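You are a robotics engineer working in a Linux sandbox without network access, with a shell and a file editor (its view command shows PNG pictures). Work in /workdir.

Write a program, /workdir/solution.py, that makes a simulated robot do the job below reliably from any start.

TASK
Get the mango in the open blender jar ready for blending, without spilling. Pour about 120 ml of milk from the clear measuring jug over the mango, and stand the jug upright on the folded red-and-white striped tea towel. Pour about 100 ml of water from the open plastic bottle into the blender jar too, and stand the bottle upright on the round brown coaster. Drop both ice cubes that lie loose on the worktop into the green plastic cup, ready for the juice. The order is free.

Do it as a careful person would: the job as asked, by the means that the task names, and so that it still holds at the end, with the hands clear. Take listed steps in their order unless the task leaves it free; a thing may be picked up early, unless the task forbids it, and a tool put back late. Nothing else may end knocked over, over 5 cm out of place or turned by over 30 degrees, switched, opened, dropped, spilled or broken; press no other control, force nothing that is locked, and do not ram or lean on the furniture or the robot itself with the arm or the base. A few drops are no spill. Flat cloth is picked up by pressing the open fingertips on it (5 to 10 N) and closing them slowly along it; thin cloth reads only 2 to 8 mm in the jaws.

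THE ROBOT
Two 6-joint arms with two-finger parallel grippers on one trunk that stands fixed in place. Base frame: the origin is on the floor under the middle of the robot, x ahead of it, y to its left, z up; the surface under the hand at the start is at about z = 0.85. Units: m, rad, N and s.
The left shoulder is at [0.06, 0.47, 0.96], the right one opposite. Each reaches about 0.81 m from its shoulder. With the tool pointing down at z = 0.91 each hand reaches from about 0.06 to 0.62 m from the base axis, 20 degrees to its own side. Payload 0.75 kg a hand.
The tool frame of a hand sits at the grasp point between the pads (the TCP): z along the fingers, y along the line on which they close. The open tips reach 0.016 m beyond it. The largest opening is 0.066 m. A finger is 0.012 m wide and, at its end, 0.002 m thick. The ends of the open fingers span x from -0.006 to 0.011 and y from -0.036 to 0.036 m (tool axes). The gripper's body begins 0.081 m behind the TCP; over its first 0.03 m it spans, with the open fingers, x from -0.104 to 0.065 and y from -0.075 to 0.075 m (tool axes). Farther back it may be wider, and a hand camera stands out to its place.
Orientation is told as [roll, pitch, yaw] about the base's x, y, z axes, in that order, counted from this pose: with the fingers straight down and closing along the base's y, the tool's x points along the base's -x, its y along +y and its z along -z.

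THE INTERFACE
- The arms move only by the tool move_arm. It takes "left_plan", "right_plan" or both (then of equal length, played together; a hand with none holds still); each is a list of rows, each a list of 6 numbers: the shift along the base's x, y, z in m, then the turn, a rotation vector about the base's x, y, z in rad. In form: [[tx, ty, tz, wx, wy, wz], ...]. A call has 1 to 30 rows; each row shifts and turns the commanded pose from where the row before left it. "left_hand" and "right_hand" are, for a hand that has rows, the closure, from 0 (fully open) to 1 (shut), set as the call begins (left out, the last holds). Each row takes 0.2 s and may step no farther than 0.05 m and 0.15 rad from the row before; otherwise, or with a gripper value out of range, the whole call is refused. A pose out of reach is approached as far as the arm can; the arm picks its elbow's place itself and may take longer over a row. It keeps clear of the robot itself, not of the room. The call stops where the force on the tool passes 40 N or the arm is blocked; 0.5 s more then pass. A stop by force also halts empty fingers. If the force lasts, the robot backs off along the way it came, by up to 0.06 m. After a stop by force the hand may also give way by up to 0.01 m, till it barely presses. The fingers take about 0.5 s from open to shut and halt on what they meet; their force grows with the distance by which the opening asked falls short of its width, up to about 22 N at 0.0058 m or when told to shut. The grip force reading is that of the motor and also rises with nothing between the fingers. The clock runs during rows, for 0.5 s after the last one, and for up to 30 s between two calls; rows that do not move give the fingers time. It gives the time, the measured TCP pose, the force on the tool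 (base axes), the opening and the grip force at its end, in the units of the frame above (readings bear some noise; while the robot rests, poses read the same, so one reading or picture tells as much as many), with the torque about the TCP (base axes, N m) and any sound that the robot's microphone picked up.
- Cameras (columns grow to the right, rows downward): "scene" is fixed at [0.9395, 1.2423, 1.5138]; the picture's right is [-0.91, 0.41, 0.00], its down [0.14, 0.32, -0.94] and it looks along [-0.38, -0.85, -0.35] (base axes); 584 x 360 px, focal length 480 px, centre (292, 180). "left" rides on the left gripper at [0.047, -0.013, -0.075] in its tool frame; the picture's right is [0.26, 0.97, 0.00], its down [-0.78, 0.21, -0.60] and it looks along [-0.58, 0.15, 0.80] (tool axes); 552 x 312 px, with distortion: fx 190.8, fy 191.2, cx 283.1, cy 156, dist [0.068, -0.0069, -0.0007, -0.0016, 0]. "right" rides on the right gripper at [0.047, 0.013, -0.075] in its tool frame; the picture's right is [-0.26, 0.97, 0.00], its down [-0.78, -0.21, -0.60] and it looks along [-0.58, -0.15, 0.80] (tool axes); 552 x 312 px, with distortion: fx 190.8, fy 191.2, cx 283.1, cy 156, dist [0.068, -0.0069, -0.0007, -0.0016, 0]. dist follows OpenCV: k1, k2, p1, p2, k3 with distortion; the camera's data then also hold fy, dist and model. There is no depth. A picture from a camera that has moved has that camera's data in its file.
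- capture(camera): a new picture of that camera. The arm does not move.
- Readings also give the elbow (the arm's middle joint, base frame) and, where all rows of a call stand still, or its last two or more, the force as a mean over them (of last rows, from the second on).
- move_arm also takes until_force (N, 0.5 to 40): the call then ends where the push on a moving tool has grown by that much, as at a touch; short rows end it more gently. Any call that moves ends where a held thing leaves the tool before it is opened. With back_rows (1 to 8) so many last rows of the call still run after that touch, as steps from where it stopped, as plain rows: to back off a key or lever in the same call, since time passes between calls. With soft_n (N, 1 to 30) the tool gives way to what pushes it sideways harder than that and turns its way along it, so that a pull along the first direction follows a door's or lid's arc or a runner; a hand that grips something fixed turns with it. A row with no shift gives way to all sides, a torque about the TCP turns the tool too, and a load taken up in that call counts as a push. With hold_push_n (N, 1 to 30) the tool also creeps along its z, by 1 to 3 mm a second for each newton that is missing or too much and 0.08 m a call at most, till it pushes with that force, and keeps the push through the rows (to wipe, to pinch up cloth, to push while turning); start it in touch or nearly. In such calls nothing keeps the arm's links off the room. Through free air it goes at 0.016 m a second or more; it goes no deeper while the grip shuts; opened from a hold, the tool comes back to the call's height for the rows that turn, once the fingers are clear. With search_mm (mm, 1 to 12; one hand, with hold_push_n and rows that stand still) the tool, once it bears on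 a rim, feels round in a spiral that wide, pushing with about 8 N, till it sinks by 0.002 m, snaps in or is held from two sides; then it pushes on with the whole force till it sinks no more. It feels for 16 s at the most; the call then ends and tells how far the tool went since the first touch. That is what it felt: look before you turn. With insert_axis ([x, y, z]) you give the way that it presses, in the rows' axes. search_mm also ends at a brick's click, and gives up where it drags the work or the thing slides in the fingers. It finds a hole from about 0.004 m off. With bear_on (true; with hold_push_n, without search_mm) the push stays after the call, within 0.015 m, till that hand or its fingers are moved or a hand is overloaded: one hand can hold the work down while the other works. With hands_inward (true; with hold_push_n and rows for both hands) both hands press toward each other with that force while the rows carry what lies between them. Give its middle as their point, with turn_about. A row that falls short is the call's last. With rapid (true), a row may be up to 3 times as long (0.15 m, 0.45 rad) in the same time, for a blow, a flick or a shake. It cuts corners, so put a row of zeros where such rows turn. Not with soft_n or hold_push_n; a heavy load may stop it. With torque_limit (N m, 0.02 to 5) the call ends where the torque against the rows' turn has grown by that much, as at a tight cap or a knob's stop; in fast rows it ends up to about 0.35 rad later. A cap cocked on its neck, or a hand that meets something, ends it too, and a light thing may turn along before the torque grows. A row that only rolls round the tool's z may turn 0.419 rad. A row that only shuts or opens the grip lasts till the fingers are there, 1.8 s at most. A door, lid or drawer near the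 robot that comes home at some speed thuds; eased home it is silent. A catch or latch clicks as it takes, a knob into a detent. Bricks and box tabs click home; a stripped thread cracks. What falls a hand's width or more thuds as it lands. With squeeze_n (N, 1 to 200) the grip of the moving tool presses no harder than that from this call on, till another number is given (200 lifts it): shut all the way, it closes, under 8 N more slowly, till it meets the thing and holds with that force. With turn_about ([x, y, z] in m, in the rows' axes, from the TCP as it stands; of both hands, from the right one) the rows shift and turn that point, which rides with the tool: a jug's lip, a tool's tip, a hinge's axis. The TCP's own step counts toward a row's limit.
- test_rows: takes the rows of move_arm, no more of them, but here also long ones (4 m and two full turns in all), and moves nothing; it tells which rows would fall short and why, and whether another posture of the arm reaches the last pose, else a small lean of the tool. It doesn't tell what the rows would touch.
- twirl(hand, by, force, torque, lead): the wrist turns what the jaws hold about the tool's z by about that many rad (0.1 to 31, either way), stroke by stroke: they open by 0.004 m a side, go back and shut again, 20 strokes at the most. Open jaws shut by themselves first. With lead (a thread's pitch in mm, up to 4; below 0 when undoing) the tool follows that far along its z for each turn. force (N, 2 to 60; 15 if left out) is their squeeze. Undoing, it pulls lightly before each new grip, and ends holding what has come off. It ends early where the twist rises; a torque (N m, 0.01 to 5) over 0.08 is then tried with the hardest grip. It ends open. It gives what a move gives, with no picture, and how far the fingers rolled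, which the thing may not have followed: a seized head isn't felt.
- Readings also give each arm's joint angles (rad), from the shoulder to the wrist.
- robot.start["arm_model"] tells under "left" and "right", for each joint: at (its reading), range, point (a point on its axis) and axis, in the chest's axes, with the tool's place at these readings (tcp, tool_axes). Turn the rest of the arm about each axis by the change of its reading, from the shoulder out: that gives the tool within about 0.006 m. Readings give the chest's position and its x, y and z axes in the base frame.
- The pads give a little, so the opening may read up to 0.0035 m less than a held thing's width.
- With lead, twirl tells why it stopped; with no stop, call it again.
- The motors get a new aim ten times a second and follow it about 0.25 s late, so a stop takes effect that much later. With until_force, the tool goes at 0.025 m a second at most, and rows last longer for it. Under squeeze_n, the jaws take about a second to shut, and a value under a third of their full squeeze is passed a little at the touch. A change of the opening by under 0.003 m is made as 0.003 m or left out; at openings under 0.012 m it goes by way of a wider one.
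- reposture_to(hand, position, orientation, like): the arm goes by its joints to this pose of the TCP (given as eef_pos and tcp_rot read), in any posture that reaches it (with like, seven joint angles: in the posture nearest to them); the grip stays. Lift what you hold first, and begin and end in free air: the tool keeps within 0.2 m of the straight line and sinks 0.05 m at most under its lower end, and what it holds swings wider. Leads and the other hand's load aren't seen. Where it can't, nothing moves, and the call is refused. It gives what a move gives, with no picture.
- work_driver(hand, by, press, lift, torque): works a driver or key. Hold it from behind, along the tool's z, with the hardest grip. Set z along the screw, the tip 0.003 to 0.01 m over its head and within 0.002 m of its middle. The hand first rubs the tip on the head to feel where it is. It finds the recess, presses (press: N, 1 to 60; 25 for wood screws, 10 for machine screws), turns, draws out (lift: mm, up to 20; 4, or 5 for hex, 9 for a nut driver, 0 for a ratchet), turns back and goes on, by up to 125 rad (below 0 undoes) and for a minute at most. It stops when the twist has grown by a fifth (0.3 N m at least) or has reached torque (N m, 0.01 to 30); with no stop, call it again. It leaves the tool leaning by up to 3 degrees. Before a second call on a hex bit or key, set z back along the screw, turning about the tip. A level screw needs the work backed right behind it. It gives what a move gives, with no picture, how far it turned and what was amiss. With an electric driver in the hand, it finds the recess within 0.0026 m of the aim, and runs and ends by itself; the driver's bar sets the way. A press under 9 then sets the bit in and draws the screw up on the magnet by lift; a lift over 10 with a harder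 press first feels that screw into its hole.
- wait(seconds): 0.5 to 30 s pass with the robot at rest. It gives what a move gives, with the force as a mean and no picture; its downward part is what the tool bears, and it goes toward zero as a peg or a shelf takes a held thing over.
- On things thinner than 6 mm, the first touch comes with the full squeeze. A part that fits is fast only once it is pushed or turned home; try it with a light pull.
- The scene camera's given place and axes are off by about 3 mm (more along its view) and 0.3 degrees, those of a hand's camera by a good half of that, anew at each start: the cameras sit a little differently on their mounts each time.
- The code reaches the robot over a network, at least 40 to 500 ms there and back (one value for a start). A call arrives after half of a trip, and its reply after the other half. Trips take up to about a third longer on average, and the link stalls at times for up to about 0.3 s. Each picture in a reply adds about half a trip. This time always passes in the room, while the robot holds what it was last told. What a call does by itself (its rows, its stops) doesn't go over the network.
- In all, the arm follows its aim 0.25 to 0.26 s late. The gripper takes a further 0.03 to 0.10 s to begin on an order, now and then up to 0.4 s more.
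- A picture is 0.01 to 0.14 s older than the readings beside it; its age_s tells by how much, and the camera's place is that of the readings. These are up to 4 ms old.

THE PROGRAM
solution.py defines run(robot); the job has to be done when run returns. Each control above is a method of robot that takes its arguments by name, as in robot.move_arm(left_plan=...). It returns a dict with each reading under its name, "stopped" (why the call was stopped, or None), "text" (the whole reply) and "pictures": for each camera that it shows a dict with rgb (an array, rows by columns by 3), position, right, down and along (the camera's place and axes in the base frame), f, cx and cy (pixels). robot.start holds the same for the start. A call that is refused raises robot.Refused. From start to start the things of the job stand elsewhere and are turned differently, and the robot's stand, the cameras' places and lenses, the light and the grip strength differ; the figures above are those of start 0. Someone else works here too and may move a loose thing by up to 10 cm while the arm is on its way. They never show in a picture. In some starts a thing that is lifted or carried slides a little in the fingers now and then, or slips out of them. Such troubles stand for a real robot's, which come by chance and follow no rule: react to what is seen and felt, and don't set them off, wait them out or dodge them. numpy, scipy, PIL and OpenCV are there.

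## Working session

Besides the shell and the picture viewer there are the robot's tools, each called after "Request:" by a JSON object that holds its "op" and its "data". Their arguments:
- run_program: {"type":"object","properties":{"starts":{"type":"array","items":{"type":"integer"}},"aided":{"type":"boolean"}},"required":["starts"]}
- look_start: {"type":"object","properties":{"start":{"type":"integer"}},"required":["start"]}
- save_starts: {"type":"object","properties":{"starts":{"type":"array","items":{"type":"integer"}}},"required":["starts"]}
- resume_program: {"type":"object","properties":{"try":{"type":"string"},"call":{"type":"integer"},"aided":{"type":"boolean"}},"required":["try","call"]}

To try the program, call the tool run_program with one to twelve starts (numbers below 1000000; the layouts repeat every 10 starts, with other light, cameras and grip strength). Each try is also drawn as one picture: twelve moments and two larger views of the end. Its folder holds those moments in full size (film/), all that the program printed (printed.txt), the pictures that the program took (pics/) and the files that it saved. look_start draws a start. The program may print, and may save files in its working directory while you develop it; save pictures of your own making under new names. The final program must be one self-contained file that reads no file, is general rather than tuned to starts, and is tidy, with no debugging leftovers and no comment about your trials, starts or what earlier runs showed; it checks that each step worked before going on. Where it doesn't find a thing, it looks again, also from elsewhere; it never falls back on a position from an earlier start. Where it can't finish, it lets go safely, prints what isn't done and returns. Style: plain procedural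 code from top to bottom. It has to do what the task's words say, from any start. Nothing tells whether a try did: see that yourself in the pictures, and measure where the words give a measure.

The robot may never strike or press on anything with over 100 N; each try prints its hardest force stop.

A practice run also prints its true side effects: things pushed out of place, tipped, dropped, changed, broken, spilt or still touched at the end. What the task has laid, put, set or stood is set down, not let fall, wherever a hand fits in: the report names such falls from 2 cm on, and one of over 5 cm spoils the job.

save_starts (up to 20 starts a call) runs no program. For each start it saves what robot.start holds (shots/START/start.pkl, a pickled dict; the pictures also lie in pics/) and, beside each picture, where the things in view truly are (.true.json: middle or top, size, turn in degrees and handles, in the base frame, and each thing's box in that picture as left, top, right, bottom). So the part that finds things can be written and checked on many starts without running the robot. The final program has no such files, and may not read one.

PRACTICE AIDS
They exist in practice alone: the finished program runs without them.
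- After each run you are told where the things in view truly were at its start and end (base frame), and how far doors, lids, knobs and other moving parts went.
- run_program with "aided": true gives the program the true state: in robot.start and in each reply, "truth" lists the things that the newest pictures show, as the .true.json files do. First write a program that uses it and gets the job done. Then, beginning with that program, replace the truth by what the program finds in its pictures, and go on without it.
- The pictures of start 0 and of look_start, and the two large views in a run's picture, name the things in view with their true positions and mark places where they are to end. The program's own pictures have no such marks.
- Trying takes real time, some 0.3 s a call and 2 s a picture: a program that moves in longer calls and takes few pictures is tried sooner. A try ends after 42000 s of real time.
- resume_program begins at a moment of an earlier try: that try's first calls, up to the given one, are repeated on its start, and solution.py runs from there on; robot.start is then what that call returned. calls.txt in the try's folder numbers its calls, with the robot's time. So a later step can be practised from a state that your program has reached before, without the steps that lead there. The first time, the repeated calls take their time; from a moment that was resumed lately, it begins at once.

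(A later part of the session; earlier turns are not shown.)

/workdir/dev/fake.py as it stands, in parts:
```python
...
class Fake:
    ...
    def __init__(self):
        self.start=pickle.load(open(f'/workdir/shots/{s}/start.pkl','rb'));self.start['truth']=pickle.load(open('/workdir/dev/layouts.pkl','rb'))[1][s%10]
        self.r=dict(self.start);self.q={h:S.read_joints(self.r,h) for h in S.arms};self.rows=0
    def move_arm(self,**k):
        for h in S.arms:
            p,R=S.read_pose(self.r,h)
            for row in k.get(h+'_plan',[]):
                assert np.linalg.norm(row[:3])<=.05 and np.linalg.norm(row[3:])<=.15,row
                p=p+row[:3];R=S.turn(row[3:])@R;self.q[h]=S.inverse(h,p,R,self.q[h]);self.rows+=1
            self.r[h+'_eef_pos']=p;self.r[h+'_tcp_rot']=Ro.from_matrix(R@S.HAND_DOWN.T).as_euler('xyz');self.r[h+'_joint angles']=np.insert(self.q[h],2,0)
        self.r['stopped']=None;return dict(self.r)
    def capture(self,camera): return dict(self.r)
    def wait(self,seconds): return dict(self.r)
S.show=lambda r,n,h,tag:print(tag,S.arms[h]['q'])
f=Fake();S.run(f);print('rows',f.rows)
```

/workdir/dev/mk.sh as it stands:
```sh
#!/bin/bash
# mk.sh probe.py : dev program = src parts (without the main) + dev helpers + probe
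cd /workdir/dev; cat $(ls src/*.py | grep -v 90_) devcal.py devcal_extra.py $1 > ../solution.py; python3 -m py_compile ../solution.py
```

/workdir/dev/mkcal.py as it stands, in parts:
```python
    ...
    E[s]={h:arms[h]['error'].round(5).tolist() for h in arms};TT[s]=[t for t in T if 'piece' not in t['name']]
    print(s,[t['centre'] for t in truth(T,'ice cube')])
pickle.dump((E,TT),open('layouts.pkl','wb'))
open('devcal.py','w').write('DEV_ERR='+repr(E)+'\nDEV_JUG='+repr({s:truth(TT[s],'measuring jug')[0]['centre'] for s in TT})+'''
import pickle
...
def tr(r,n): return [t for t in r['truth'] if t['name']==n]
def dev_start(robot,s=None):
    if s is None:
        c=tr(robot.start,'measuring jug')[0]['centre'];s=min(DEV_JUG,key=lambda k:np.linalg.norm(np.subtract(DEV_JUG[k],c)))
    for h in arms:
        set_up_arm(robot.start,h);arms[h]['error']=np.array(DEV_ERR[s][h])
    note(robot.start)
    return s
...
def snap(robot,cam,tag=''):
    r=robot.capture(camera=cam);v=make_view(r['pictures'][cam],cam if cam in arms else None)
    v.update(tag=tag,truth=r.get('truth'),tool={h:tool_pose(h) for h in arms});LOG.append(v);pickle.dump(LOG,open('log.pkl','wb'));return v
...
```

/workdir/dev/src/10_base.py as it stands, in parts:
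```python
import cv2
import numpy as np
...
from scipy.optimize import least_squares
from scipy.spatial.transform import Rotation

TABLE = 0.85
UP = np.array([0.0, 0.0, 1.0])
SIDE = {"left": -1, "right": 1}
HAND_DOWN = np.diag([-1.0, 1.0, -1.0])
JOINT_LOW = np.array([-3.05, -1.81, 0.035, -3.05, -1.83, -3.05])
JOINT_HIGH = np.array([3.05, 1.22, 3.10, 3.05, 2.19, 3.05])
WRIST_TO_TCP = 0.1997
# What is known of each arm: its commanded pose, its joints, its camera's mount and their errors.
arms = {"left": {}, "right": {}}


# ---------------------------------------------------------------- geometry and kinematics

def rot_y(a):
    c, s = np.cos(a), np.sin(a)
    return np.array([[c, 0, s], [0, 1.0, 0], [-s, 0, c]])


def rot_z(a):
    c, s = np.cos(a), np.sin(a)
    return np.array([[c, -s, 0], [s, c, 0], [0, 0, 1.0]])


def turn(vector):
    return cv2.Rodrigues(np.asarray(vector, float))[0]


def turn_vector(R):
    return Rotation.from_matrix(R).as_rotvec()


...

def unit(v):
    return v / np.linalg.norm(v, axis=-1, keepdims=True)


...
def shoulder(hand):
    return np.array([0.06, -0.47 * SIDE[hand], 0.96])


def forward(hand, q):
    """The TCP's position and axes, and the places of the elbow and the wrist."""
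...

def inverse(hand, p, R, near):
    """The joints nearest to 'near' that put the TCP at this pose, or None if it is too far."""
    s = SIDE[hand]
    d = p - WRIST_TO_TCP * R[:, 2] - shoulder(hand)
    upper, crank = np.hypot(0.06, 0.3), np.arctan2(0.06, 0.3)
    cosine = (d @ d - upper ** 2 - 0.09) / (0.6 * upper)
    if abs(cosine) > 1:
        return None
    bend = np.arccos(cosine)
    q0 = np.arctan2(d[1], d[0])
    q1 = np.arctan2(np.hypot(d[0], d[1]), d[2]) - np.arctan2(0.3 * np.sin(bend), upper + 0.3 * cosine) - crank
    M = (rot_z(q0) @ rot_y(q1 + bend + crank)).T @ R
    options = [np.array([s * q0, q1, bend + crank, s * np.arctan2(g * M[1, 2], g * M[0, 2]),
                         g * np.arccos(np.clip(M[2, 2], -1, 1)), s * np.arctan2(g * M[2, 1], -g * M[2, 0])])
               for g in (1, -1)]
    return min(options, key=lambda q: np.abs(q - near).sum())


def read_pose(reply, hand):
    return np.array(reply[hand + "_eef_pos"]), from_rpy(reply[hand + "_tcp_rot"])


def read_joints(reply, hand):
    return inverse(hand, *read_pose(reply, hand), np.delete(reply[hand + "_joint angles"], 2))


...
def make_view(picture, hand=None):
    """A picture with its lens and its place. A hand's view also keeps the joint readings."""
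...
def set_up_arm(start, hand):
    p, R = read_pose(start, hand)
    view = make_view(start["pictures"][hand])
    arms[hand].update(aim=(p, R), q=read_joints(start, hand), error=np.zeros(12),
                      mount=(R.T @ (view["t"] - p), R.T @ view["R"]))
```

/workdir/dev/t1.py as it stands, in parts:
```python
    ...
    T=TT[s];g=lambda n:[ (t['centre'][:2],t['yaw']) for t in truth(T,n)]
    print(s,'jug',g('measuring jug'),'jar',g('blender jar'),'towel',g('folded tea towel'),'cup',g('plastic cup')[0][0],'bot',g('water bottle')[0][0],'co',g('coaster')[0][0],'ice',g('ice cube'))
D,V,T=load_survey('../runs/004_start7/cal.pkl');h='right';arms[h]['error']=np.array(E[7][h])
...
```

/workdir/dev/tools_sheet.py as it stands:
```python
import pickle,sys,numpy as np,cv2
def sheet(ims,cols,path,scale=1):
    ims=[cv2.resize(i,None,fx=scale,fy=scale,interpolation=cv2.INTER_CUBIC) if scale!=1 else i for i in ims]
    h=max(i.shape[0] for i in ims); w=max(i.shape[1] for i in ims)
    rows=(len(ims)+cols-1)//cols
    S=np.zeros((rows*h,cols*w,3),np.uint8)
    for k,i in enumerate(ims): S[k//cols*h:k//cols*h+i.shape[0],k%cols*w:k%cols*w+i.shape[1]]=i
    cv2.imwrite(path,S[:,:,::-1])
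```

View /workdir/tmp/a.png

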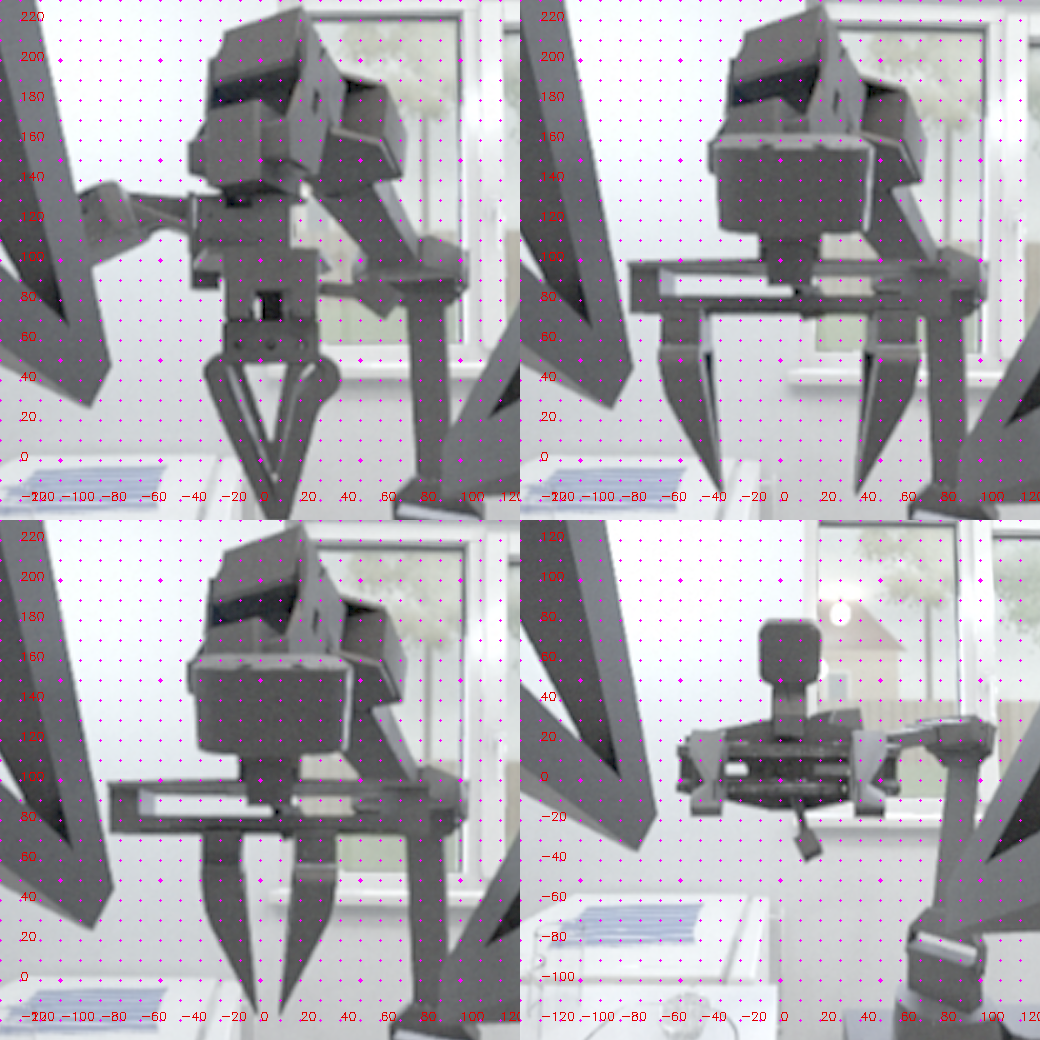

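```bash
cd /workdir/dev
python3 - <<'E'
import re
s=open('src/10_base.py').read()
old=s[s.index('def inverse('):s.index('def read_pose')]
new='''def solutions(hand, p, R):
    """The joints that put the TCP at this pose: one set for each bend of the wrist, or none if it is too far."""
    s = SIDE[hand]
    d = p - WRIST_TO_TCP * R[:, 2] - shoulder(hand)
    upper, crank = np.hypot(0.06, 0.3), np.arctan2(0.06, 0.3)
    cosine = (d @ d - upper ** 2 - 0.09) / (0.6 * upper)
    if abs(cosine) > 1:
        return []
    bend = np.arccos(cosine)
    q0 = np.arctan2(d[1], d[0])
    q1 = np.arctan2(np.hypot(d[0], d[1]), d[2]) - np.arctan2(0.3 * np.sin(bend), upper + 0.3 * cosine) - crank
    M = (rot_z(q0) @ rot_y(q1 + bend + crank)).T @ R
    return [np.array([s * q0, q1, bend + crank, s * np.arctan2(g * M[1, 2], g * M[0, 2]),
                      g * np.arccos(np.clip(M[2, 2], -1, 1)), s * np.arctan2(g * M[2, 1], -g * M[2, 0])])
            for g in (1, -1)]


def inverse(hand, p, R, near):
    return min(solutions(hand, p, R), key=lambda q: np.abs(q - near).sum(), default=None)


'''
s=s.replace(old,new)
s=s.replace('''def unit(v):''','''def to_rpy(R):
    return Rotation.from_matrix(R @ HAND_DOWN.T).as_euler("xyz")


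def level(heading):
    return np.array([np.cos(heading), np.sin(heading), 0.0])


def heading_of(v):
    return np.arctan2(v[1], v[0])


def tool_axes(heading, pitch):
    """The tool's axes when it points this way, this far below the level, and closes on a level line."""
    return rot_z(heading) @ rot_y(pitch + np.pi / 2)


def unit(v):''')
s=s.replace('from scipy.spatial.transform','from scipy.sparse.csgraph import dijkstra\nfrom scipy.spatial.transform')
s=s.replace('''SIDE = {"left": -1, "right": 1}
''','''SIDE = {"left": -1, "right": 1}
OTHER = {"left": "right", "right": "left"}
OPEN = 0.066
''')
s=s.replace('''arms = {"left": {}, "right": {}}
''','''arms = {"left": {}, "right": {}}
# Where the things of the job stand: the middle of the foot and the heading of each.
things = {}

# Outlines as rows of height and radius.
JAR = np.array([[0, 0.040], [0.03, 0.043], [0.12, 0.053], [0.226, 0.060]])
JUG = np.array([[0, 0.050], [0.145, 0.0595]])
BOTTLE = np.array([[0, 0.031], [0.135, 0.032], [0.165, 0.024], [0.19, 0.0135], [0.213, 0.0135]])
CUP = np.array([[0, 0.027], [0.1, 0.036]])
''')
s=s.replace('''    arms[hand].update(aim=(p, R), q=read_joints(start, hand), error=np.zeros(12),
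                      mount=(R.T @ (view["t"] - p), R.T @ view["R"]))''','''    q = read_joints(start, hand)
    arms[hand].update(q=q, home=q, width=OPEN, load=None, error=np.zeros(12),
                      mount=(R.T @ (view["t"] - p), R.T @ view["R"]))''')
open('src/10_base.py','w').write(s)
E
cat > src/25_plan.py <<'E'
# ---------------------------------------------------------------- keeping clear

class Trouble(Exception):
    """A step that did not work."""


# Balls (x, y, z, radius) in the tool's axes; those of a finger are counted from its pad.
FINGER_BALLS = np.array([[0.002, 0.003, 0.010, 0.007], [0.002, 0.007, -0.005, 0.011], [-0.008, 0.012, -0.025, 0.012],
                         [0.010, 0.012, -0.025, 0.012], [-0.017, 0.016, -0.046, 0.015], [0.019, 0.016, -0.046, 0.015],
                         [0, 0.018, -0.066, 0.02]])
HAND_BALLS = np.array([[0, y, -0.09, 0.027] for y in (-0.06, -0.03, 0, 0.03, 0.06)]
                      + [[0.052, 0, -0.08, 0.024], [-0.082, 0, -0.118, 0.036], [-0.045, 0, -0.12, 0.025],
                         [0, 0, -0.13, 0.042], [0, 0, -0.17, 0.042]])

# Upright posts that enclose each thing, as rows of distance along its heading, radius and height.
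POSTS = {"jar": [[0, 0.062, 0.232], [0.075, 0.015, 0.22], [0.1, 0.016, 0.22]],
         "jug": [[0, 0.06, 0.146], [0.058, 0.014, 0.146], [-0.075, 0.014, 0.136], [-0.094, 0.014, 0.136]],
         "bottle": [[0, 0.033, 0.15], [0, 0.025, 0.18], [0, 0.016, 0.214]],
         "cup": [[0, 0.037, 0.101]],
         "ice": [[0, 0.016, 0.024]]}


def true_joints(hand):
    return arms[hand]["q"] + arms[hand]["error"][:6]


def tool_pose(hand):
    return forward(hand, true_joints(hand))[:2]


def arm_balls(hand, q, width):
    """Balls that enclose what the hand holds, the hand and, in the last six rows, the forearm."""
    p, R, elbow, wrist = forward(hand, q)
    finger = FINGER_BALLS + [0, width / 2, 0, 0]
    load = arms[hand]["load"]
    balls = np.vstack([load["skin"] if load else np.zeros((0, 4)), finger, finger * [1, -1, 1, 1], HAND_BALLS])
    balls[:, :3] = p + balls[:, :3] @ R.T
    return np.vstack([balls, np.c_[np.linspace(wrist, elbow, 6), np.full(6, 0.04)]]), elbow


def surroundings(hand, but=None):
    """All that this arm has to keep clear of."""
    posts = [[*shoulder(h)[:2], 0.07, shoulder(h)[2]] for h in arms]
    for name, thing in things.items():
        if name != but and not any(arm["load"] and arm["load"]["name"] == name for arm in arms.values()):
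            posts += [[*(thing["at"] + along * level(thing["heading"]))[:2], radius, thing["at"][2] + height]
                      for along, radius, height in POSTS.get(name.split()[0], [])]
    other = OTHER[hand]
    return {"posts": np.array(posts), "balls": arm_balls(other, true_joints(other), arms[other]["width"])[0]}


def clearance(hand, q, room, width):
    """The smallest gap between the arm with its load and the room; the worktop itself may be touched."""
    balls, elbow = arm_balls(hand, q, width)
    c, posts = balls[:, :3], room["posts"]
    beside, above = cdist(c[:, :2], posts[:, :2]) - posts[:, 2], c[:, 2:] - posts[:, 3]
    gaps = np.hypot(np.maximum(beside, 0), np.maximum(above, 0)) + np.minimum(np.maximum(beside, above), 0)
    gaps = np.minimum(gaps.min(1), (cdist(c, room["balls"][:, :3]) - room["balls"][:, 3]).min(1) - 0.015)
    gaps[:-6] = np.minimum(gaps[:-6], cdist(c[:-6], np.linspace(shoulder(hand), elbow, 6)).min(1) - 0.035)
    return (np.minimum(np.minimum(gaps, clutter_gaps(c)), c[:, 2] - TABLE + 0.03) - balls[:, 3]).min()


def eased(n):
    """n fractions up to 1 that start and end slowly."""
    return 0.5 - 0.5 * np.cos(np.pi * np.arange(1, n + 1) / n)


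def between(start, end, f):
    return start[0] + f * (end[0] - start[0]), turn(f * turn_vector(end[1] @ start[1].T)) @ start[1]


def line(start, end, step=0.03, swing=0.09):
    """Poses along a straight line, at most this far apart."""
    far, spin = np.linalg.norm(end[0] - start[0]), np.linalg.norm(turn_vector(end[1] @ start[1].T))
    return [between(start, end, f) for f in eased(int(np.ceil(1.57 * max(far / step, spin / swing, 0.1))))]


def in_range(hand, q):
    read = q - arms[hand]["error"][:6]
    return (read > JOINT_LOW).all() and (read < JOINT_HIGH).all()


def joint_path(hand, poses, q):
    """The joints along these poses, or None where the arm can't follow them."""
    path = []
    for pose in poses:
        new = inverse(hand, *pose, q)
        if new is None or np.abs(new - q).max() > 0.6 or not in_range(hand, new):
            return None
        path.append(new)
        q = new
    return path


def awkwardness(hand, path):
    """Grows near the joints' limits, a straight wrist and a stretched or folded elbow."""
    read = np.array(path) - arms[hand]["error"][:6]
    spare = np.minimum(read - JOINT_LOW, JOINT_HIGH - read).min()
    bend, elbow = np.abs(read[:, 4]).min(), read[:, 2]
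    return (3 * max(0.25 - spare, 0) + 3 * max(0.45 - bend, 0) + 30 * max(0.25 - bend, 0)
            + 2 * max(1.05 - elbow.min(), 0) + max(elbow.max() - 2.4, 0) + 0.05 * np.abs(read[:, [3, 5]]).max())


def choose(hand, options, room, width, least=0.006):
    """Ranks options, each with a cost and poses to pass in straight lines, by cost, comfort and clearance."""
    able = []
    for option in options:
        firsts = [q for q in solutions(hand, *option["poses"][0]) if in_range(hand, q)]
        if firsts and all(solutions(hand, *pose) for pose in option["poses"]):
            poses = [pose for a, b in zip(option["poses"], option["poses"][1:]) for pose in line(a, b, 0.04, 0.2)]
            for path in filter(None, (joint_path(hand, option["poses"][:1] + poses, q) for q in firsts)):
                able.append(dict(option, path=path, cost=option["cost"] + awkwardness(hand, path)))
    ranked = []
    for option in sorted(able, key=lambda o: o["cost"]):
        if sum(o["cost"] < option["cost"] for o in ranked) >= 6:
            break
        gap = min(clearance(hand, q, room, width) for q in option["path"])
        if gap > least:
            ranked.append(dict(option, gap=gap, cost=option["cost"] + 40 * max(0.03 - gap, 0)))
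    return sorted(ranked, key=lambda o: o["cost"])


def hop_is_safe(hand, a, b, room, margin):
    """Whether turning all joints evenly from a to b stays clear, near the straight line and, with a vessel, upright."""
    start, end, load = forward(hand, a)[0], forward(hand, b)[0], arms[hand]["load"]
    steps = np.linspace(0, 1, int(np.abs((b - a) * [2, 2, 1.5, 1, 1, 1]).max() / 0.08) + 3)[1:-1]
    for f in sorted(steps, key=lambda f: abs(f - 0.5)):
        q = a + f * (b - a)
        p, R = forward(hand, q)[:2]
        if p[2] < min(start[2], end[2]) - 0.025 or np.linalg.norm(p - start - f * (end - start)) > 0.12:
            return False
        if load and load["liquid"] and (R @ load["axes"])[2, 2] < np.cos(0.3):
            return False
        if clearance(hand, q, room, arms[hand]["width"]) < margin:
            return False
    return True


def find_route(hand, goal):
    """Joint postures that lead safely from here to the goal, or None."""
    room, width = surroundings(hand), arms[hand]["width"]
    nodes = [true_joints(hand), goal]
    margins = [min(0.03, clearance(hand, q, room, width) - 0.003) for q in nodes]
    if hop_is_safe(hand, *nodes, room, min(margins)):
        return [goal]
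    start, end = (forward(hand, q)[:2] for q in nodes)
    for f, lift, out, spin in product(np.linspace(0, 1, 5), (0, 0.06, 0.14, 0.24), (-0.1, 0, 0.1), (-0.6, 0, 0.6)):
        p, R = between(start, end, f)
        for q in solutions(hand, p + lift * UP + out * level(heading_of(p - shoulder(hand))), rot_z(spin) @ R):
            if in_range(hand, q) and q[2] > 0.7 and clearance(hand, q, room, width) > 0.035:
                nodes.append(q)
                margins.append(0.03)
    cost = 0.4 + cdist(*[np.array(nodes) * [2, 2, 1.5, 0.6, 0.8, 0.5]] * 2) ** 1.3
    checked = set()
    for _ in range(1500):
        before, route = dijkstra(cost, indices=0, return_predecessors=True)[1], [1]
        while route[0] > 0:
            route.insert(0, before[route[0]])
        if route[0] < 0:
            break
        for i, j in set(zip(route, route[1:])) - checked:
            if not hop_is_safe(hand, nodes[i], nodes[j], room, min(margins[i], margins[j])):
                cost[i, j] = np.inf
                break
            checked.add((i, j))
        else:
            return [nodes[i] for i in route[1:]]
    return None


E
sed -i 's/^import cv2$/from itertools import product\n\nimport cv2/; s/^from scipy.spatial.transform/from scipy.spatial.distance import cdist\nfrom scipy.spatial.transform/' src/10_base.py
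cat > src/30_motion.py <<'E'
# ---------------------------------------------------------------- moving

def note(reply):
    for hand in arms:
        arms[hand].update(q=read_joints(reply, hand), width=reply[hand + "_grip_width"])
    return reply


def look(robot, camera):
    return make_view(robot.capture(camera=camera)["pictures"][camera], camera if camera in arms else None)


def hop(robot, hand, q):
    """Turns all joints evenly to this true posture; the joints' friction alone can stop that, so it tries twice."""
    read = q - arms[hand]["error"][:6]
    p, R = forward(hand, read)[:2]
    for _ in range(2):
        try:
            note(robot.reposture_to(hand=hand, position=p.tolist(), orientation=to_rpy(R).tolist(),
                                    like=np.insert(read, 2, 0).tolist()))
        except robot.Refused as refusal:
            raise Trouble(f"the {hand} arm refused a move ({refusal})") from None
        if np.abs(arms[hand]["q"] - read).max() < 0.1:
            return
    raise Trouble(f"the {hand} arm was held up")


def travel(robot, hand, options, purpose):
    """Goes to the first pose of the first option to which there is a safe way, and gives that option."""
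    for option in options[:6]:
        route = find_route(hand, option["path"][0])
        if route:
            for q in route:
                hop(robot, hand, q)
            return option
    raise Trouble(f"the {hand} arm finds no safe way to {purpose}")


def follow(robot, hand, poses, rest=1, **options):
    """Leads the true TCP through these poses, one to a row, and gives the last reply."""
    path = joint_path(hand, poses, true_joints(hand))
    if path is None:
        raise Trouble(f"the {hand} arm can't reach that far")
    read = [forward(hand, q)[:2] for q in [arms[hand]["q"]] + [q - arms[hand]["error"][:6] for q in path]]
    rows = [np.r_[b[0] - a[0], turn_vector(b[1] @ a[1].T)].tolist() for a, b in zip(read, read[1:])]
    rows += [[0.0] * 6] * rest
    for k in range(0, len(rows), 30):
        reply = note(robot.move_arm(**{hand + "_plan": rows[k:k + 30]}, **options))
        if reply["stopped"]:
            break
    return reply


def move(robot, hand, pose, step=0.02, swing=0.07, **options):
    return follow(robot, hand, line(tool_pose(hand), pose, step, swing), **options)


def settle(robot, hand, pose, tolerance=0.002, tries=3):
    """Takes up what the joints' friction and sag have left between the tool and this pose."""
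    for _ in range(tries):
        p, R = tool_pose(hand)
        if np.linalg.norm(p - pose[0]) < tolerance and np.linalg.norm(turn_vector(R @ pose[1].T)) < 8 * tolerance:
            break
        move(robot, hand, pose)


def grip(robot, hand, width, rows=4, **options):
    closure = float(np.clip(1 - width / OPEN, 0, 1))
    return note(robot.move_arm(**{hand + "_plan": [[0.0] * 6] * rows, hand + "_hand": closure}, **options))


E
python3 -c "
from lib import *
print(tool_axes(0,np.pi/2).round(2)); print(tool_axes(0,.3).round(2))"
```

```text
[[-1.  0.  0.]
 [ 0.  1.  0.]
 [-0.  0. -1.]]
[[-0.3   0.    0.96]
 [ 0.    1.    0.  ]
 [-0.96  0.   -0.3 ]]
```

```bash
cd /workdir/dev; cat > src/60_options.py <<'E'
# ---------------------------------------------------------------- ways to grasp, pour, watch and set down

HANDLE_RADIUS = 0.0965
ROUND = np.radians(np.arange(0, 360, 10))


def ring(radius, height, n=12):
    a = np.linspace(0, 2 * np.pi, n, endpoint=False)
    return np.c_[radius * np.cos(a), radius * np.sin(a), np.full(n, height)]


def skin_of(name):
    """Points on a thing's surface, in its own axes."""
    if name == "jug":
        rings = [ring(np.interp(z, *JUG.T), z, 16) for z in np.linspace(0, 0.145, 6)]
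        return np.vstack(rings + [[[0.07, 0, 0.145], [-0.103, 0, 0.135], [-0.103, 0, 0.03]]])
    if name == "bottle":
        return np.vstack([ring(np.interp(z, *BOTTLE.T), z, 8) for z in (0, 0.035, 0.07, 0.1, 0.135, 0.165, 0.19, 0.213)])
    return np.vstack([ring(0.016, z, 6) for z in (0, 0.023)])


def set_load(hand, name, foot, axes):
    """Notes how a thing with this foot and these axes sits in the hand."""
    p, R = tool_pose(hand)
    skin = (foot - p + skin_of(name) @ axes.T) @ R
    arms[hand]["load"] = {"name": name, "liquid": name in ("jug", "bottle"), "foot": R.T @ (foot - p), "axes": R.T @ axes,
                          "skin": np.c_[skin, np.zeros(len(skin))]}


def holding_pose(load, foot, axes):
    """The tool's pose that gives the held thing this foot and these axes."""
    R = axes @ load["axes"].T
    return foot - R @ load["foot"], R


def grasp_options(name):
    at, own = things[name]["at"], things[name]["heading"]
    options = []
    if name == "bottle":  # The jaws barely span it, so they slide down over its shoulder.
        for heading, pitch in product(ROUND, (15, 20, 25)):
            R, p = tool_axes(heading, np.radians(pitch)), at + 0.078 * UP + 0.008 * level(heading)
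            poses = [p + 0.11 * UP - 0.085 * level(heading), p + 0.11 * UP, p]
            options.append({"cost": 0.02 * abs(pitch - 20), "poses": [(p, R) for p in poses]})
    elif name == "jug":  # One finger goes inside the handle's hook, so that the jug can't swing.
        for side, pitch in product((-1, 1), (15, 20, 25, 30)):
            R, p = tool_axes(own + side * np.pi / 2, np.radians(pitch)), at + 0.087 * UP - HANDLE_RADIUS * level(own)
            options += [{"cost": 0.02 * abs(pitch - 20) + 10 * (0.075 - back), "poses": [(p - back * R[:, 2], R), (p, R)]}
                        for back in (0.075, 0.05)]
    else:
        for quarter, askew, pitch in product(range(4), (-0.2, 0, 0.2), (90, 75, 60, 48)):
            R, p = tool_axes(own + quarter * np.pi / 2 + askew, np.radians(pitch)), at + 0.012 * UP
            p = p - 0.007 * R[:, 2]
            options.append({"cost": 0.01 * (90 - pitch) + 2 * abs(askew), "poses": [(p - 0.07 * R[:, 2], R), (p, R)]})
    return options


def pouring_pose(load, heading, twist, tilt):
    """The vessel tipped toward this heading, its lip just clear of the jar; it is over the jar from 40 degrees on."""
    lip = [0.07, 0, 0.145] if load["name"] == "jug" else 0.012 * level(-twist) + 0.213 * UP
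    axes = turn(tilt * level(heading + np.pi / 2)) @ rot_z(heading + twist)
    back = np.interp(np.degrees(tilt), [10, 40], [0.07, 0.015]) * level(heading)
    skin = (skin_of(load["name"]) - lip) @ axes.T - back
    outside = np.maximum(np.linalg.norm(skin[:, :2], axis=1) - 0.07, 0)
    height = JAR[-1, 0] + 0.024 + max((-skin[:, 2] - 1.5 * outside).max(), 0)
    return holding_pose(load, things["jar"]["at"] - back + height * UP - axes @ lip, axes)


def pouring_options(load):
    if load["name"] == "jug":
        twists = [(t, 0.002 * t * t) for t in (-20, -10, 0, 10, 20)]
    else:
        across = np.degrees(heading_of(load["axes"][1]))
        twists = [(half - across + t, 0.0005 * t * t) for half in (0, 180) for t in (-15, 0, 15)]
    return [{"cost": cost, "heading": heading, "twist": np.radians(twist),
             "poses": [pouring_pose(load, heading, np.radians(twist), tilt) for tilt in np.radians([10, 40, 65, 92])]}
            for heading, (twist, cost) in product(ROUND, twists)]


def viewing_pose(hand, target, heading, dip, distance):
    """The tool's pose in which its camera, this far off and this far above, sees the target ahead of the fingertips."""
    R = tool_axes(heading, dip + 0.3)
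    return target - distance * (np.cos(dip) * level(heading) - np.sin(dip) * UP) - R @ (arms[hand]["mount"][0] * [1, 0, 1]), R


def is_hidden(eye, targets, room):
    """Whether something stands between the eye and any of these points."""
    c, posts = np.vstack([np.linspace(eye, target, 25) for target in targets]), room["posts"]
    in_post = (cdist(c[:, :2], posts[:, :2]) < posts[:, 2]) & (c[:, 2:] < posts[:, 3])
    return in_post.any() or (cdist(c, room["balls"][:, :3]) < room["balls"][:, 3] + 0.01).any()


def watching_options(hand, room):
    """Poses from which this hand's camera has a free view of the level in the jar."""
    at, options = things["jar"]["at"], []
    for heading, dip, distance in product(ROUND, (8, 16, 24), (0.2, 0.25)):
        p, R = viewing_pose(hand, at + 0.125 * UP, heading, np.radians(dip), distance)
        wall = [at + z * UP - 0.066 * level(heading + a) for z in (0.085, 0.15) for a in (-0.5, 0, 0.5)]
        if not is_hidden(p + R @ arms[hand]["mount"][0], wall, room):
            options.append({"cost": 0.03 * dip + 6 * distance, "poses": [(p, R)]})
    return options


def standing_options(load, foot):
    options = []
    for heading in ROUND:
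        p, R = holding_pose(load, foot, rot_z(heading))
        options.append({"cost": 0, "poses": [(p + 0.06 * UP, R), (p, R), (p - 0.06 * R[:, 2], R)]})
    return options


def dropping_options(load):
    """Ways to bring the held cube just inside the cup's rim."""
    cube, options = load["foot"] + 0.012 * load["axes"][:, 2], []
    for heading, pitch in product(ROUND[::2], (90, 78, 66)):
        R = tool_axes(heading, np.radians(pitch))
        p = things["cup"]["at"] + (CUP[-1, 0] - 0.006) * UP - R @ cube
        options.append({"cost": 0.012 * (90 - pitch), "poses": [(p + 0.07 * UP, R), (p, R)]})
    return options


E
cat > devcal_extra.py <<'E'
NAMES={'jug':'measuring jug','jar':'blender jar','towel':'folded tea towel','bottle':'water bottle','coaster':'coaster','cup':'plastic cup'}
def from_truth(T):
    out={}
    for k,n in NAMES.items():
        for t in T:
            if t['name']==n and t['tilt']<3 and t['foot_top_z'][0]<.87:
                a=np.radians(t['yaw']);at=np.array([*t['centre'][:2],t['foot_top_z'][0]])
                if k=='jug': a+=np.pi;at=at+.0145*level(a)
                if k=='jar': at=at-.026*level(a)
                out[k]={'at':at,'heading':a}
    return out
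def ice_truth(T): return [{'at':np.array([*t['centre'][:2],TABLE]),'heading':np.radians(t['yaw'])} for t in T if t['name']=='ice cube']
def show(r,n,h,tag):
    t=tr(r,NAMES.get(n,'ice cube'));p,R=tool_pose(h)
    t=sorted(t,key=lambda a:np.linalg.norm(a['centre']-p))[:1]
    print(r['time_s'],tag,[(a['centre'],a['yaw'],a['tilt'],np.round(R.T@(a['centre']-p)*1000,0)) for a in t],'w',r.get(h+'_grip_width'),'gf',r.get(h+'_grip_force'),'F',r.get(h+'_force'),r['stopped'] or '')
def clutter_gaps(c):
    return np.where((c[:,0]>.55)&((c[:,1]<-.36)|(c[:,1]>.08)),c[:,2]-1.0,1)
E
cat >> mkcal.py <<'E'
E
python3 - <<'E'
import pickle
E,TT=pickle.load(open('layouts.pkl','rb'))
s=open('devcal.py').read()
if 'DEV_T=' not in s:
    keep=('measuring jug','blender jar','folded tea towel','water bottle','coaster','plastic cup','ice cube')
    open('devcal.py','a').write('DEV_T='+repr({k:[{a:t[a] for a in('name','centre','yaw','tilt','foot_top_z')} for t in TT[k] if t['name'] in keep] for k in TT})+'\n')
E
cat > p5.py <<'E'
def pick(robot,h,name,width,**kw):
    o=travel(robot,h,choose(h,grasp_options(name),surroundings(h,name),width),'grasp')
    print(name,'grasp',o['cost'],o['gap'],o['path'][-1])
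    grip(robot,h,width,rows=1);settle(robot,h,o['poses'][0]);snap(robot,h,'pre '+name)
    for pose in o['poses'][1:]:
        move(robot,h,pose,0.015);settle(robot,h,pose)
    snap(robot,h,'at '+name);show(robot.wait(seconds=.5),name,h,'at')
    show(grip(robot,h,0,rows=6,**kw),name,h,'grip')
    snap(robot,h,'grip '+name)
    set_load(h,name,things[name]['at'],rot_z(things[name]['heading']))
    p,R=tool_pose(h);show(move(robot,h,(p+.05*UP,R),0.012),name,h,'lift');snap(robot,h,'lift '+name)
def pour(robot,h,tilts):
    load=arms[h]['load'];w=OTHER[h];name=load['name']
    for o in choose(h,pouring_options(load),surroundings(h),arms[h]['width']):
        room=surroundings(w);room['balls']=np.vstack([arm_balls(h,q,arms[h]['width'])[0] for q in o['path'][::2]])
        views=choose(w,watching_options(w,room),room,OPEN,0.02)
        if views:break
    print('pour',np.degrees([o['heading'],o['twist']]),o['cost'],o['gap'],o['path'][0],o['path'][-1])
    v=travel(robot,w,views,'watch');print('watch',v['cost'],v['gap'],v['poses'][0][0],v['path'][0])
    travel(robot,h,[o],'pour');snap(robot,w,'pour0');snap(robot,h,'held '+name)
    at=lambda t:pouring_pose(load,o['heading'],o['twist'],np.radians(t))
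    show(follow(robot,h,[at(10+30*f) for f in eased(14)]+[at(40+(tilts[0]-40)*f) for f in eased(14)]),name,h,'tilt')
    for t in tilts:
        move(robot,h,at(t),0.004,0.012);r=robot.wait(seconds=2.5);show(r,name,h,f'{t} {np.degrees(np.arccos((tool_pose(h)[1]@load["axes"])[2,2])):.2f}');snap(robot,w,f'{name} {t}')
    robot.wait(seconds=4);snap(robot,w,f'{name} late')
    show(follow(robot,h,[at(t+(10-t)*f) for f in eased(24)]),name,h,'back');snap(robot,w,'pour1');snap(robot,h,'held '+name)
    home(robot,w)
def home(robot,h): travel(robot,h,[{'path':[arms[h]['home']+arms[h]['error'][:6]]}],'home')
def place(robot,h,target,top,width):
    load=arms[h]['load'];name=load['name'];foot=things[target]['at']*[1,1,0]+(TABLE+top)*UP
    o=travel(robot,h,choose(h,standing_options(load,foot),surroundings(h),arms[h]['width']),'place');print('place',o['cost'],o['gap'],o['path'][0])
    settle(robot,h,o['poses'][0]);snap(robot,h,'over '+target);p,R=o['poses'][1]
    move(robot,h,(p+.02*UP,R),.01)
    for k in range(9):
        r=note(robot.move_arm(**{h+'_plan':[[0,0,-.004,0,0,0],[0]*6]}));show(r,name,h,f'down {(tool_pose(h)[0]-p)[2]*1000:.1f}')
    show(grip(robot,h,width),name,h,'open');p,R=tool_pose(h)
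    things[name]={'at':foot,'heading':heading_of((R@load['axes'])[:,0])};arms[h]['load']=None
    show(move(robot,h,(p-.06*R[:,2],R),.012),name,h,'away');snap(robot,h,'placed '+name)
def run(robot):
    s=dev_start(robot);things.update(from_truth(DEV_T[s]))
    for k,t in enumerate(ice_truth(DEV_T[s])): things[f'ice {k}']=t
    pick(robot,'left','bottle',OPEN)
    pour(robot,'left',np.arange(68,88.1,2))
    place(robot,'left','coaster',.006,OPEN);home(robot,'left')
    pick(robot,'right','jug',.038)
    pour(robot,'right',np.arange(54,82.1,2))
    place(robot,'right','towel',.01,.038);grip(robot,'right',OPEN);home(robot,'right')
    for n in('ice 0','ice 1'):
        h='left';pick(robot,h,n,.045,squeeze_n=10)
        o=travel(robot,h,choose(h,dropping_options(arms[h]['load']),surroundings(h,'cup'),.023),'drop');print('drop',o['cost'],o['gap'])
        settle(robot,h,o['poses'][0]);snap(robot,h,'over cup');move(robot,h,o['poses'][1],.012);settle(robot,h,o['poses'][1]);show(robot.wait(seconds=.5),n,h,'in')
        show(grip(robot,h,.034),n,h,'open');arms[h]['load']=None;del things[n];move(robot,h,o['poses'][0]);snap(robot,h,'dropped')
    home(robot,'left')
E
cat >> fake.py <<'E'
E
python3 - <<'E'
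s=open('fake.py').read()
s=s.replace("    def capture(","""    def reposture_to(self,hand,position,orientation,like):
        self.q[hand]=np.delete(like,2);self.r[hand+'_eef_pos']=position;self.r[hand+'_tcp_rot']=orientation;self.r[hand+'_joint angles']=like;self.hops=getattr(self,'hops',0)+1;return dict(self.r)
    def capture(""")
s=s.replace("            p,R=S.read_pose(self.r,h)\n","            p,R=S.read_pose(self.r,h)\n            if h+'_hand' in k:self.r[h+'_grip_width']=max(.066*(1-k[h+'_hand']),.009 if h=='right' else .022)\n")
s=s.replace("S.show=lambda r,n,h,tag:print(tag,S.arms[h]['q'])","S.show=S.snap=lambda *a:0;import time;t0=time.time()").replace("print('rows',f.rows)","print('rows',f.rows,'hops',f.hops,'time',time.time()-t0)")
open('fake.py','w').write(s)
E
./mk.sh p5.py; for s in 7 6; do python3 fake.py $s 2>&1 | tail -14; done
```

```text
place 0.09110708845097121 0.03599999999999967 [-0.335   0.0134  2.2732 -1.7665 -1.2572  0.907 ]
Traceback (most recent call last):
  File "/workdir/dev/fake.py", line 24, in <module>
    f=Fake();S.run(f);print('rows',f.rows,'hops',f.hops,'time',time.time()-t0)
             ~~~~~^^^
  File "/workdir/solution.py", line 765, in run
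    place(robot,'left','coaster',.006,OPEN);home(robot,'left')
                                            ~~~~^^^^^^^^^^^^^^
  File "/workdir/solution.py", line 749, in home
    def home(robot,h): travel(robot,h,[{'path':[arms[h]['home']+arms[h]['error'][:6]]}],'home')
                       ~~~~~~^^^^^^^^^^^^^^^^^^^^^^^^^^^^^^^^^^^^^^^^^^^^^^^^^^^^^^^^^^^^^^^^^^
  File "/workdir/solution.py", line 526, in travel
    raise Trouble(f"the {hand} arm finds no safe way to {purpose}")
sol.Trouble: the left arm finds no safe way to home
bottle grasp 0.12311287924651099 0.062497595185186265 [-0.0383  0.3567  2.0564  1.0556  1.5519 -2.4773]
pour [290.  -4.] 0.7392481250648235 0.016022206349453616 [ 0.9284  0.2519  1.3376 -1.1446  1.1131  1.2083] [ 0.9635  0.4787  1.1842 -1.3275  1.6561 -0.0095]
watch 1.7087890756592903 0.025356693783886372 [ 0.4343 -0.0033  1.0143] [ 1.0463  0.3545  1.6322 -1.4116  0.4752  1.6326]
place 0.07584761037148702 0.036000000000000004 [ 0.715   0.0901  2.1713  1.5267 -0.9515 -0.9607]
jug grasp 0.27913425835909333 0.07149759518518628 [ 0.5934  0.064   2.4933 -1.1404 -0.8953  0.5626]
pour [340.  10.] 1.4236367672180914 0.013773125814163538 [ 1.0731  0.2907  1.363   0.9869  0.4391 -0.8828] [0.6805 0.5834 0.8077 1.6509 0.8746 0.0612]
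watch 2.2134944764727575 0.02436239416869105 [0.53   0.1467 1.0424] [ 0.3528  0.5207  1.1049  0.832   1.2706 -1.3748]
place 0.07468790075914673 0.04000000000000001 [ 0.3186  0.456   1.5543 -1.5093 -0.5183  1.2915]
ice 0 grasp 0.024798520392310272 0.03200000000000001 [ 0.7776  0.2045  1.9803 -0.      0.9567  0.4809]
drop 0.14566597135600798 0.059827547031422706
ice 1 grasp 0.1870354206983018 0.03158458443092791 [ 0.7092  0.2717  1.9066 -0.2107  0.755   0.7257]
drop 0.145665971356008 0.059827547031422595
rows 492 hops 40 time 4.5183351039886475
```

```bash
cd /workdir/dev; cat > t3.py <<'E'
import sys;sys.argv=['',sys.argv[1]]
try: exec(open('fake.py').read())
except Exception as e:
    print(repr(e));h='left';q=S.true_joints(h);room=S.surroundings(h);print(q,S.tool_pose(h),S.clearance(h,q,room,.066))
    b,el=S.arm_balls(h,q,.066);print(S.cdist(b[:-6,:3],np.linspace(S.shoulder(h),el,6)).min(1)-.035-b[:-6,3]);print((S.cdist(b[:,:2],room['posts'][:,:2])-room['posts'][:,2]-b[:,3:]).min(0))
E
python3 t3.py 7
```

```text
bottle grasp 0.10519521399523417 0.062497595185186376 [ 1.1933  0.1475  2.4183  1.452  -1.0753 -0.6131]
pour [290. 299.] 0.7500133198672451 0.015676996231128025 [ 0.9284  0.2521  1.3454 -1.1482  1.1098  1.2165] [ 0.9635  0.479   1.1866 -1.3273  1.6555 -0.0069]
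watch 1.649150155200766 0.02682427131699385 [ 0.4345 -0.0032  1.0141] [ 1.046   0.3554  1.6316 -1.4122  0.4749  1.6332]
place 0.09110708845097121 0.03599999999999967 [-0.335   0.0134  2.2732 -1.7665 -1.2572  0.907 ]
Trouble('the left arm finds no safe way to home')
[-0.5301  0.1642  2.3299 -1.846  -1.3438  0.6659] (array([0.3912, 0.4471, 0.9391]), array([[-0.1483,  0.9004,  0.4091],
       [ 0.3051,  0.4352, -0.8471],
       [-0.9407, -0.0008, -0.3392]])) 0.012860769579667038
[0.3175 0.3091 0.2996 0.3032 0.2881 0.2956 0.2792 0.2594 0.2429 0.2254 0.2266 0.2072 0.2097 0.191  0.1653 0.1914 0.2173 0.244  0.2712 0.2351 0.1804 0.1992 0.1885 0.1802]
[-0.0018  0.8664  0.5836  0.675   0.5742  0.5609  0.3385  0.4549  0.4774  0.0129  0.0209  0.0299  0.3965  0.3166  0.4181]
```

```bash
cd /workdir/dev; cat >> t3.py <<'E'
    log=[];old=S.hop_is_safe
    def f2(hand,a,b,room,m):
        r=old(hand,a,b,room,m);log.append((r,a,b,m));return r
    S.hop_is_safe=f2;g=S.arms[h]['home']+S.arms[h]['error'][:6];print(S.find_route(h,g),len(log),sum(l[0] for l in log))
    print('from start',[(l[0]) for l in log if np.allclose(l[1],q)].count(True),len([1 for l in log if np.allclose(l[1],q)]),'to goal',[(l[0]) for l in log if np.allclose(l[2],g)].count(True),S.clearance(h,g,room,.066))
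    for l in log[:6]: print(l[0],l[1].round(2),l[2].round(2),l[3],[round(S.clearance(h,l[1]+f*(l[2]-l[1]),room,.066),3) for f in np.linspace(0,1,9)])
E
python3 t3.py 7 | tail -9
```

```text
[-0.0018  0.8664  0.5836  0.675   0.5742  0.5609  0.3385  0.4549  0.4774  0.0129  0.0209  0.0299  0.3965  0.3166  0.4181]
None 1620 119
from start 15 143 to goal 76 0.12288116399391913
False [-0.53  0.16  2.33 -1.85 -1.34  0.67] [ 0.01 -0.34  1.6  -0.04  1.9  -0.02] 0.009860769579667038 [np.float64(0.013), np.float64(0.03), np.float64(0.005), np.float64(0.058), np.float64(0.114), np.float64(0.107), np.float64(0.094), np.float64(0.088), np.float64(0.123)]
False [-0.53  0.16  2.33 -1.85 -1.34  0.67] [ 0.01 -0.34  1.6  -0.04  1.9  -0.02] 0.009860769579667038 [np.float64(0.013), np.float64(0.03), np.float64(0.005), np.float64(0.058), np.float64(0.114), np.float64(0.107), np.float64(0.094), np.float64(0.088), np.float64(0.123)]
False [-0.53  0.16  2.33 -1.85 -1.34  0.67] [-0.04 -0.25  1.53  0.14  1.26  0.05] 0.009860769579667038 [np.float64(0.013), np.float64(0.024), np.float64(0.019), np.float64(0.037), np.float64(0.082), np.float64(0.113), np.float64(0.126), np.float64(0.116), np.float64(0.11)]
False [-0.53  0.16  2.33 -1.85 -1.34  0.67] [-0.13 -0.29  1.56  0.44  1.04 -0.38] 0.009860769579667038 [np.float64(0.013), np.float64(0.027), np.float64(0.037), np.float64(0.054), np.float64(0.1), np.float64(0.132), np.float64(0.14), np.float64(0.139), np.float64(0.157)]
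True [ 0.01 -0.34  1.6  -0.04  1.9  -0.02] [ 0.01 -0.34  1.6  -0.04  1.9  -0.02] 0.03 [np.float64(0.123), np.float64(0.123), np.float64(0.123), np.float64(0.123), np.float64(0.123), np.float64(0.123), np.float64(0.123), np.float64(0.123), np.float64(0.123)]
False [-0.53  0.16  2.33 -1.85 -1.34  0.67] [ 0.01 -0.34  1.6  -0.04  1.9  -0.02] 0.009860769579667038 [np.float64(0.013), np.float64(0.03), np.float64(0.005), np.float64(0.058), np.float64(0.114), np.float64(0.107), np.float64(0.094), np.float64(0.088), np.float64(0.123)]
```

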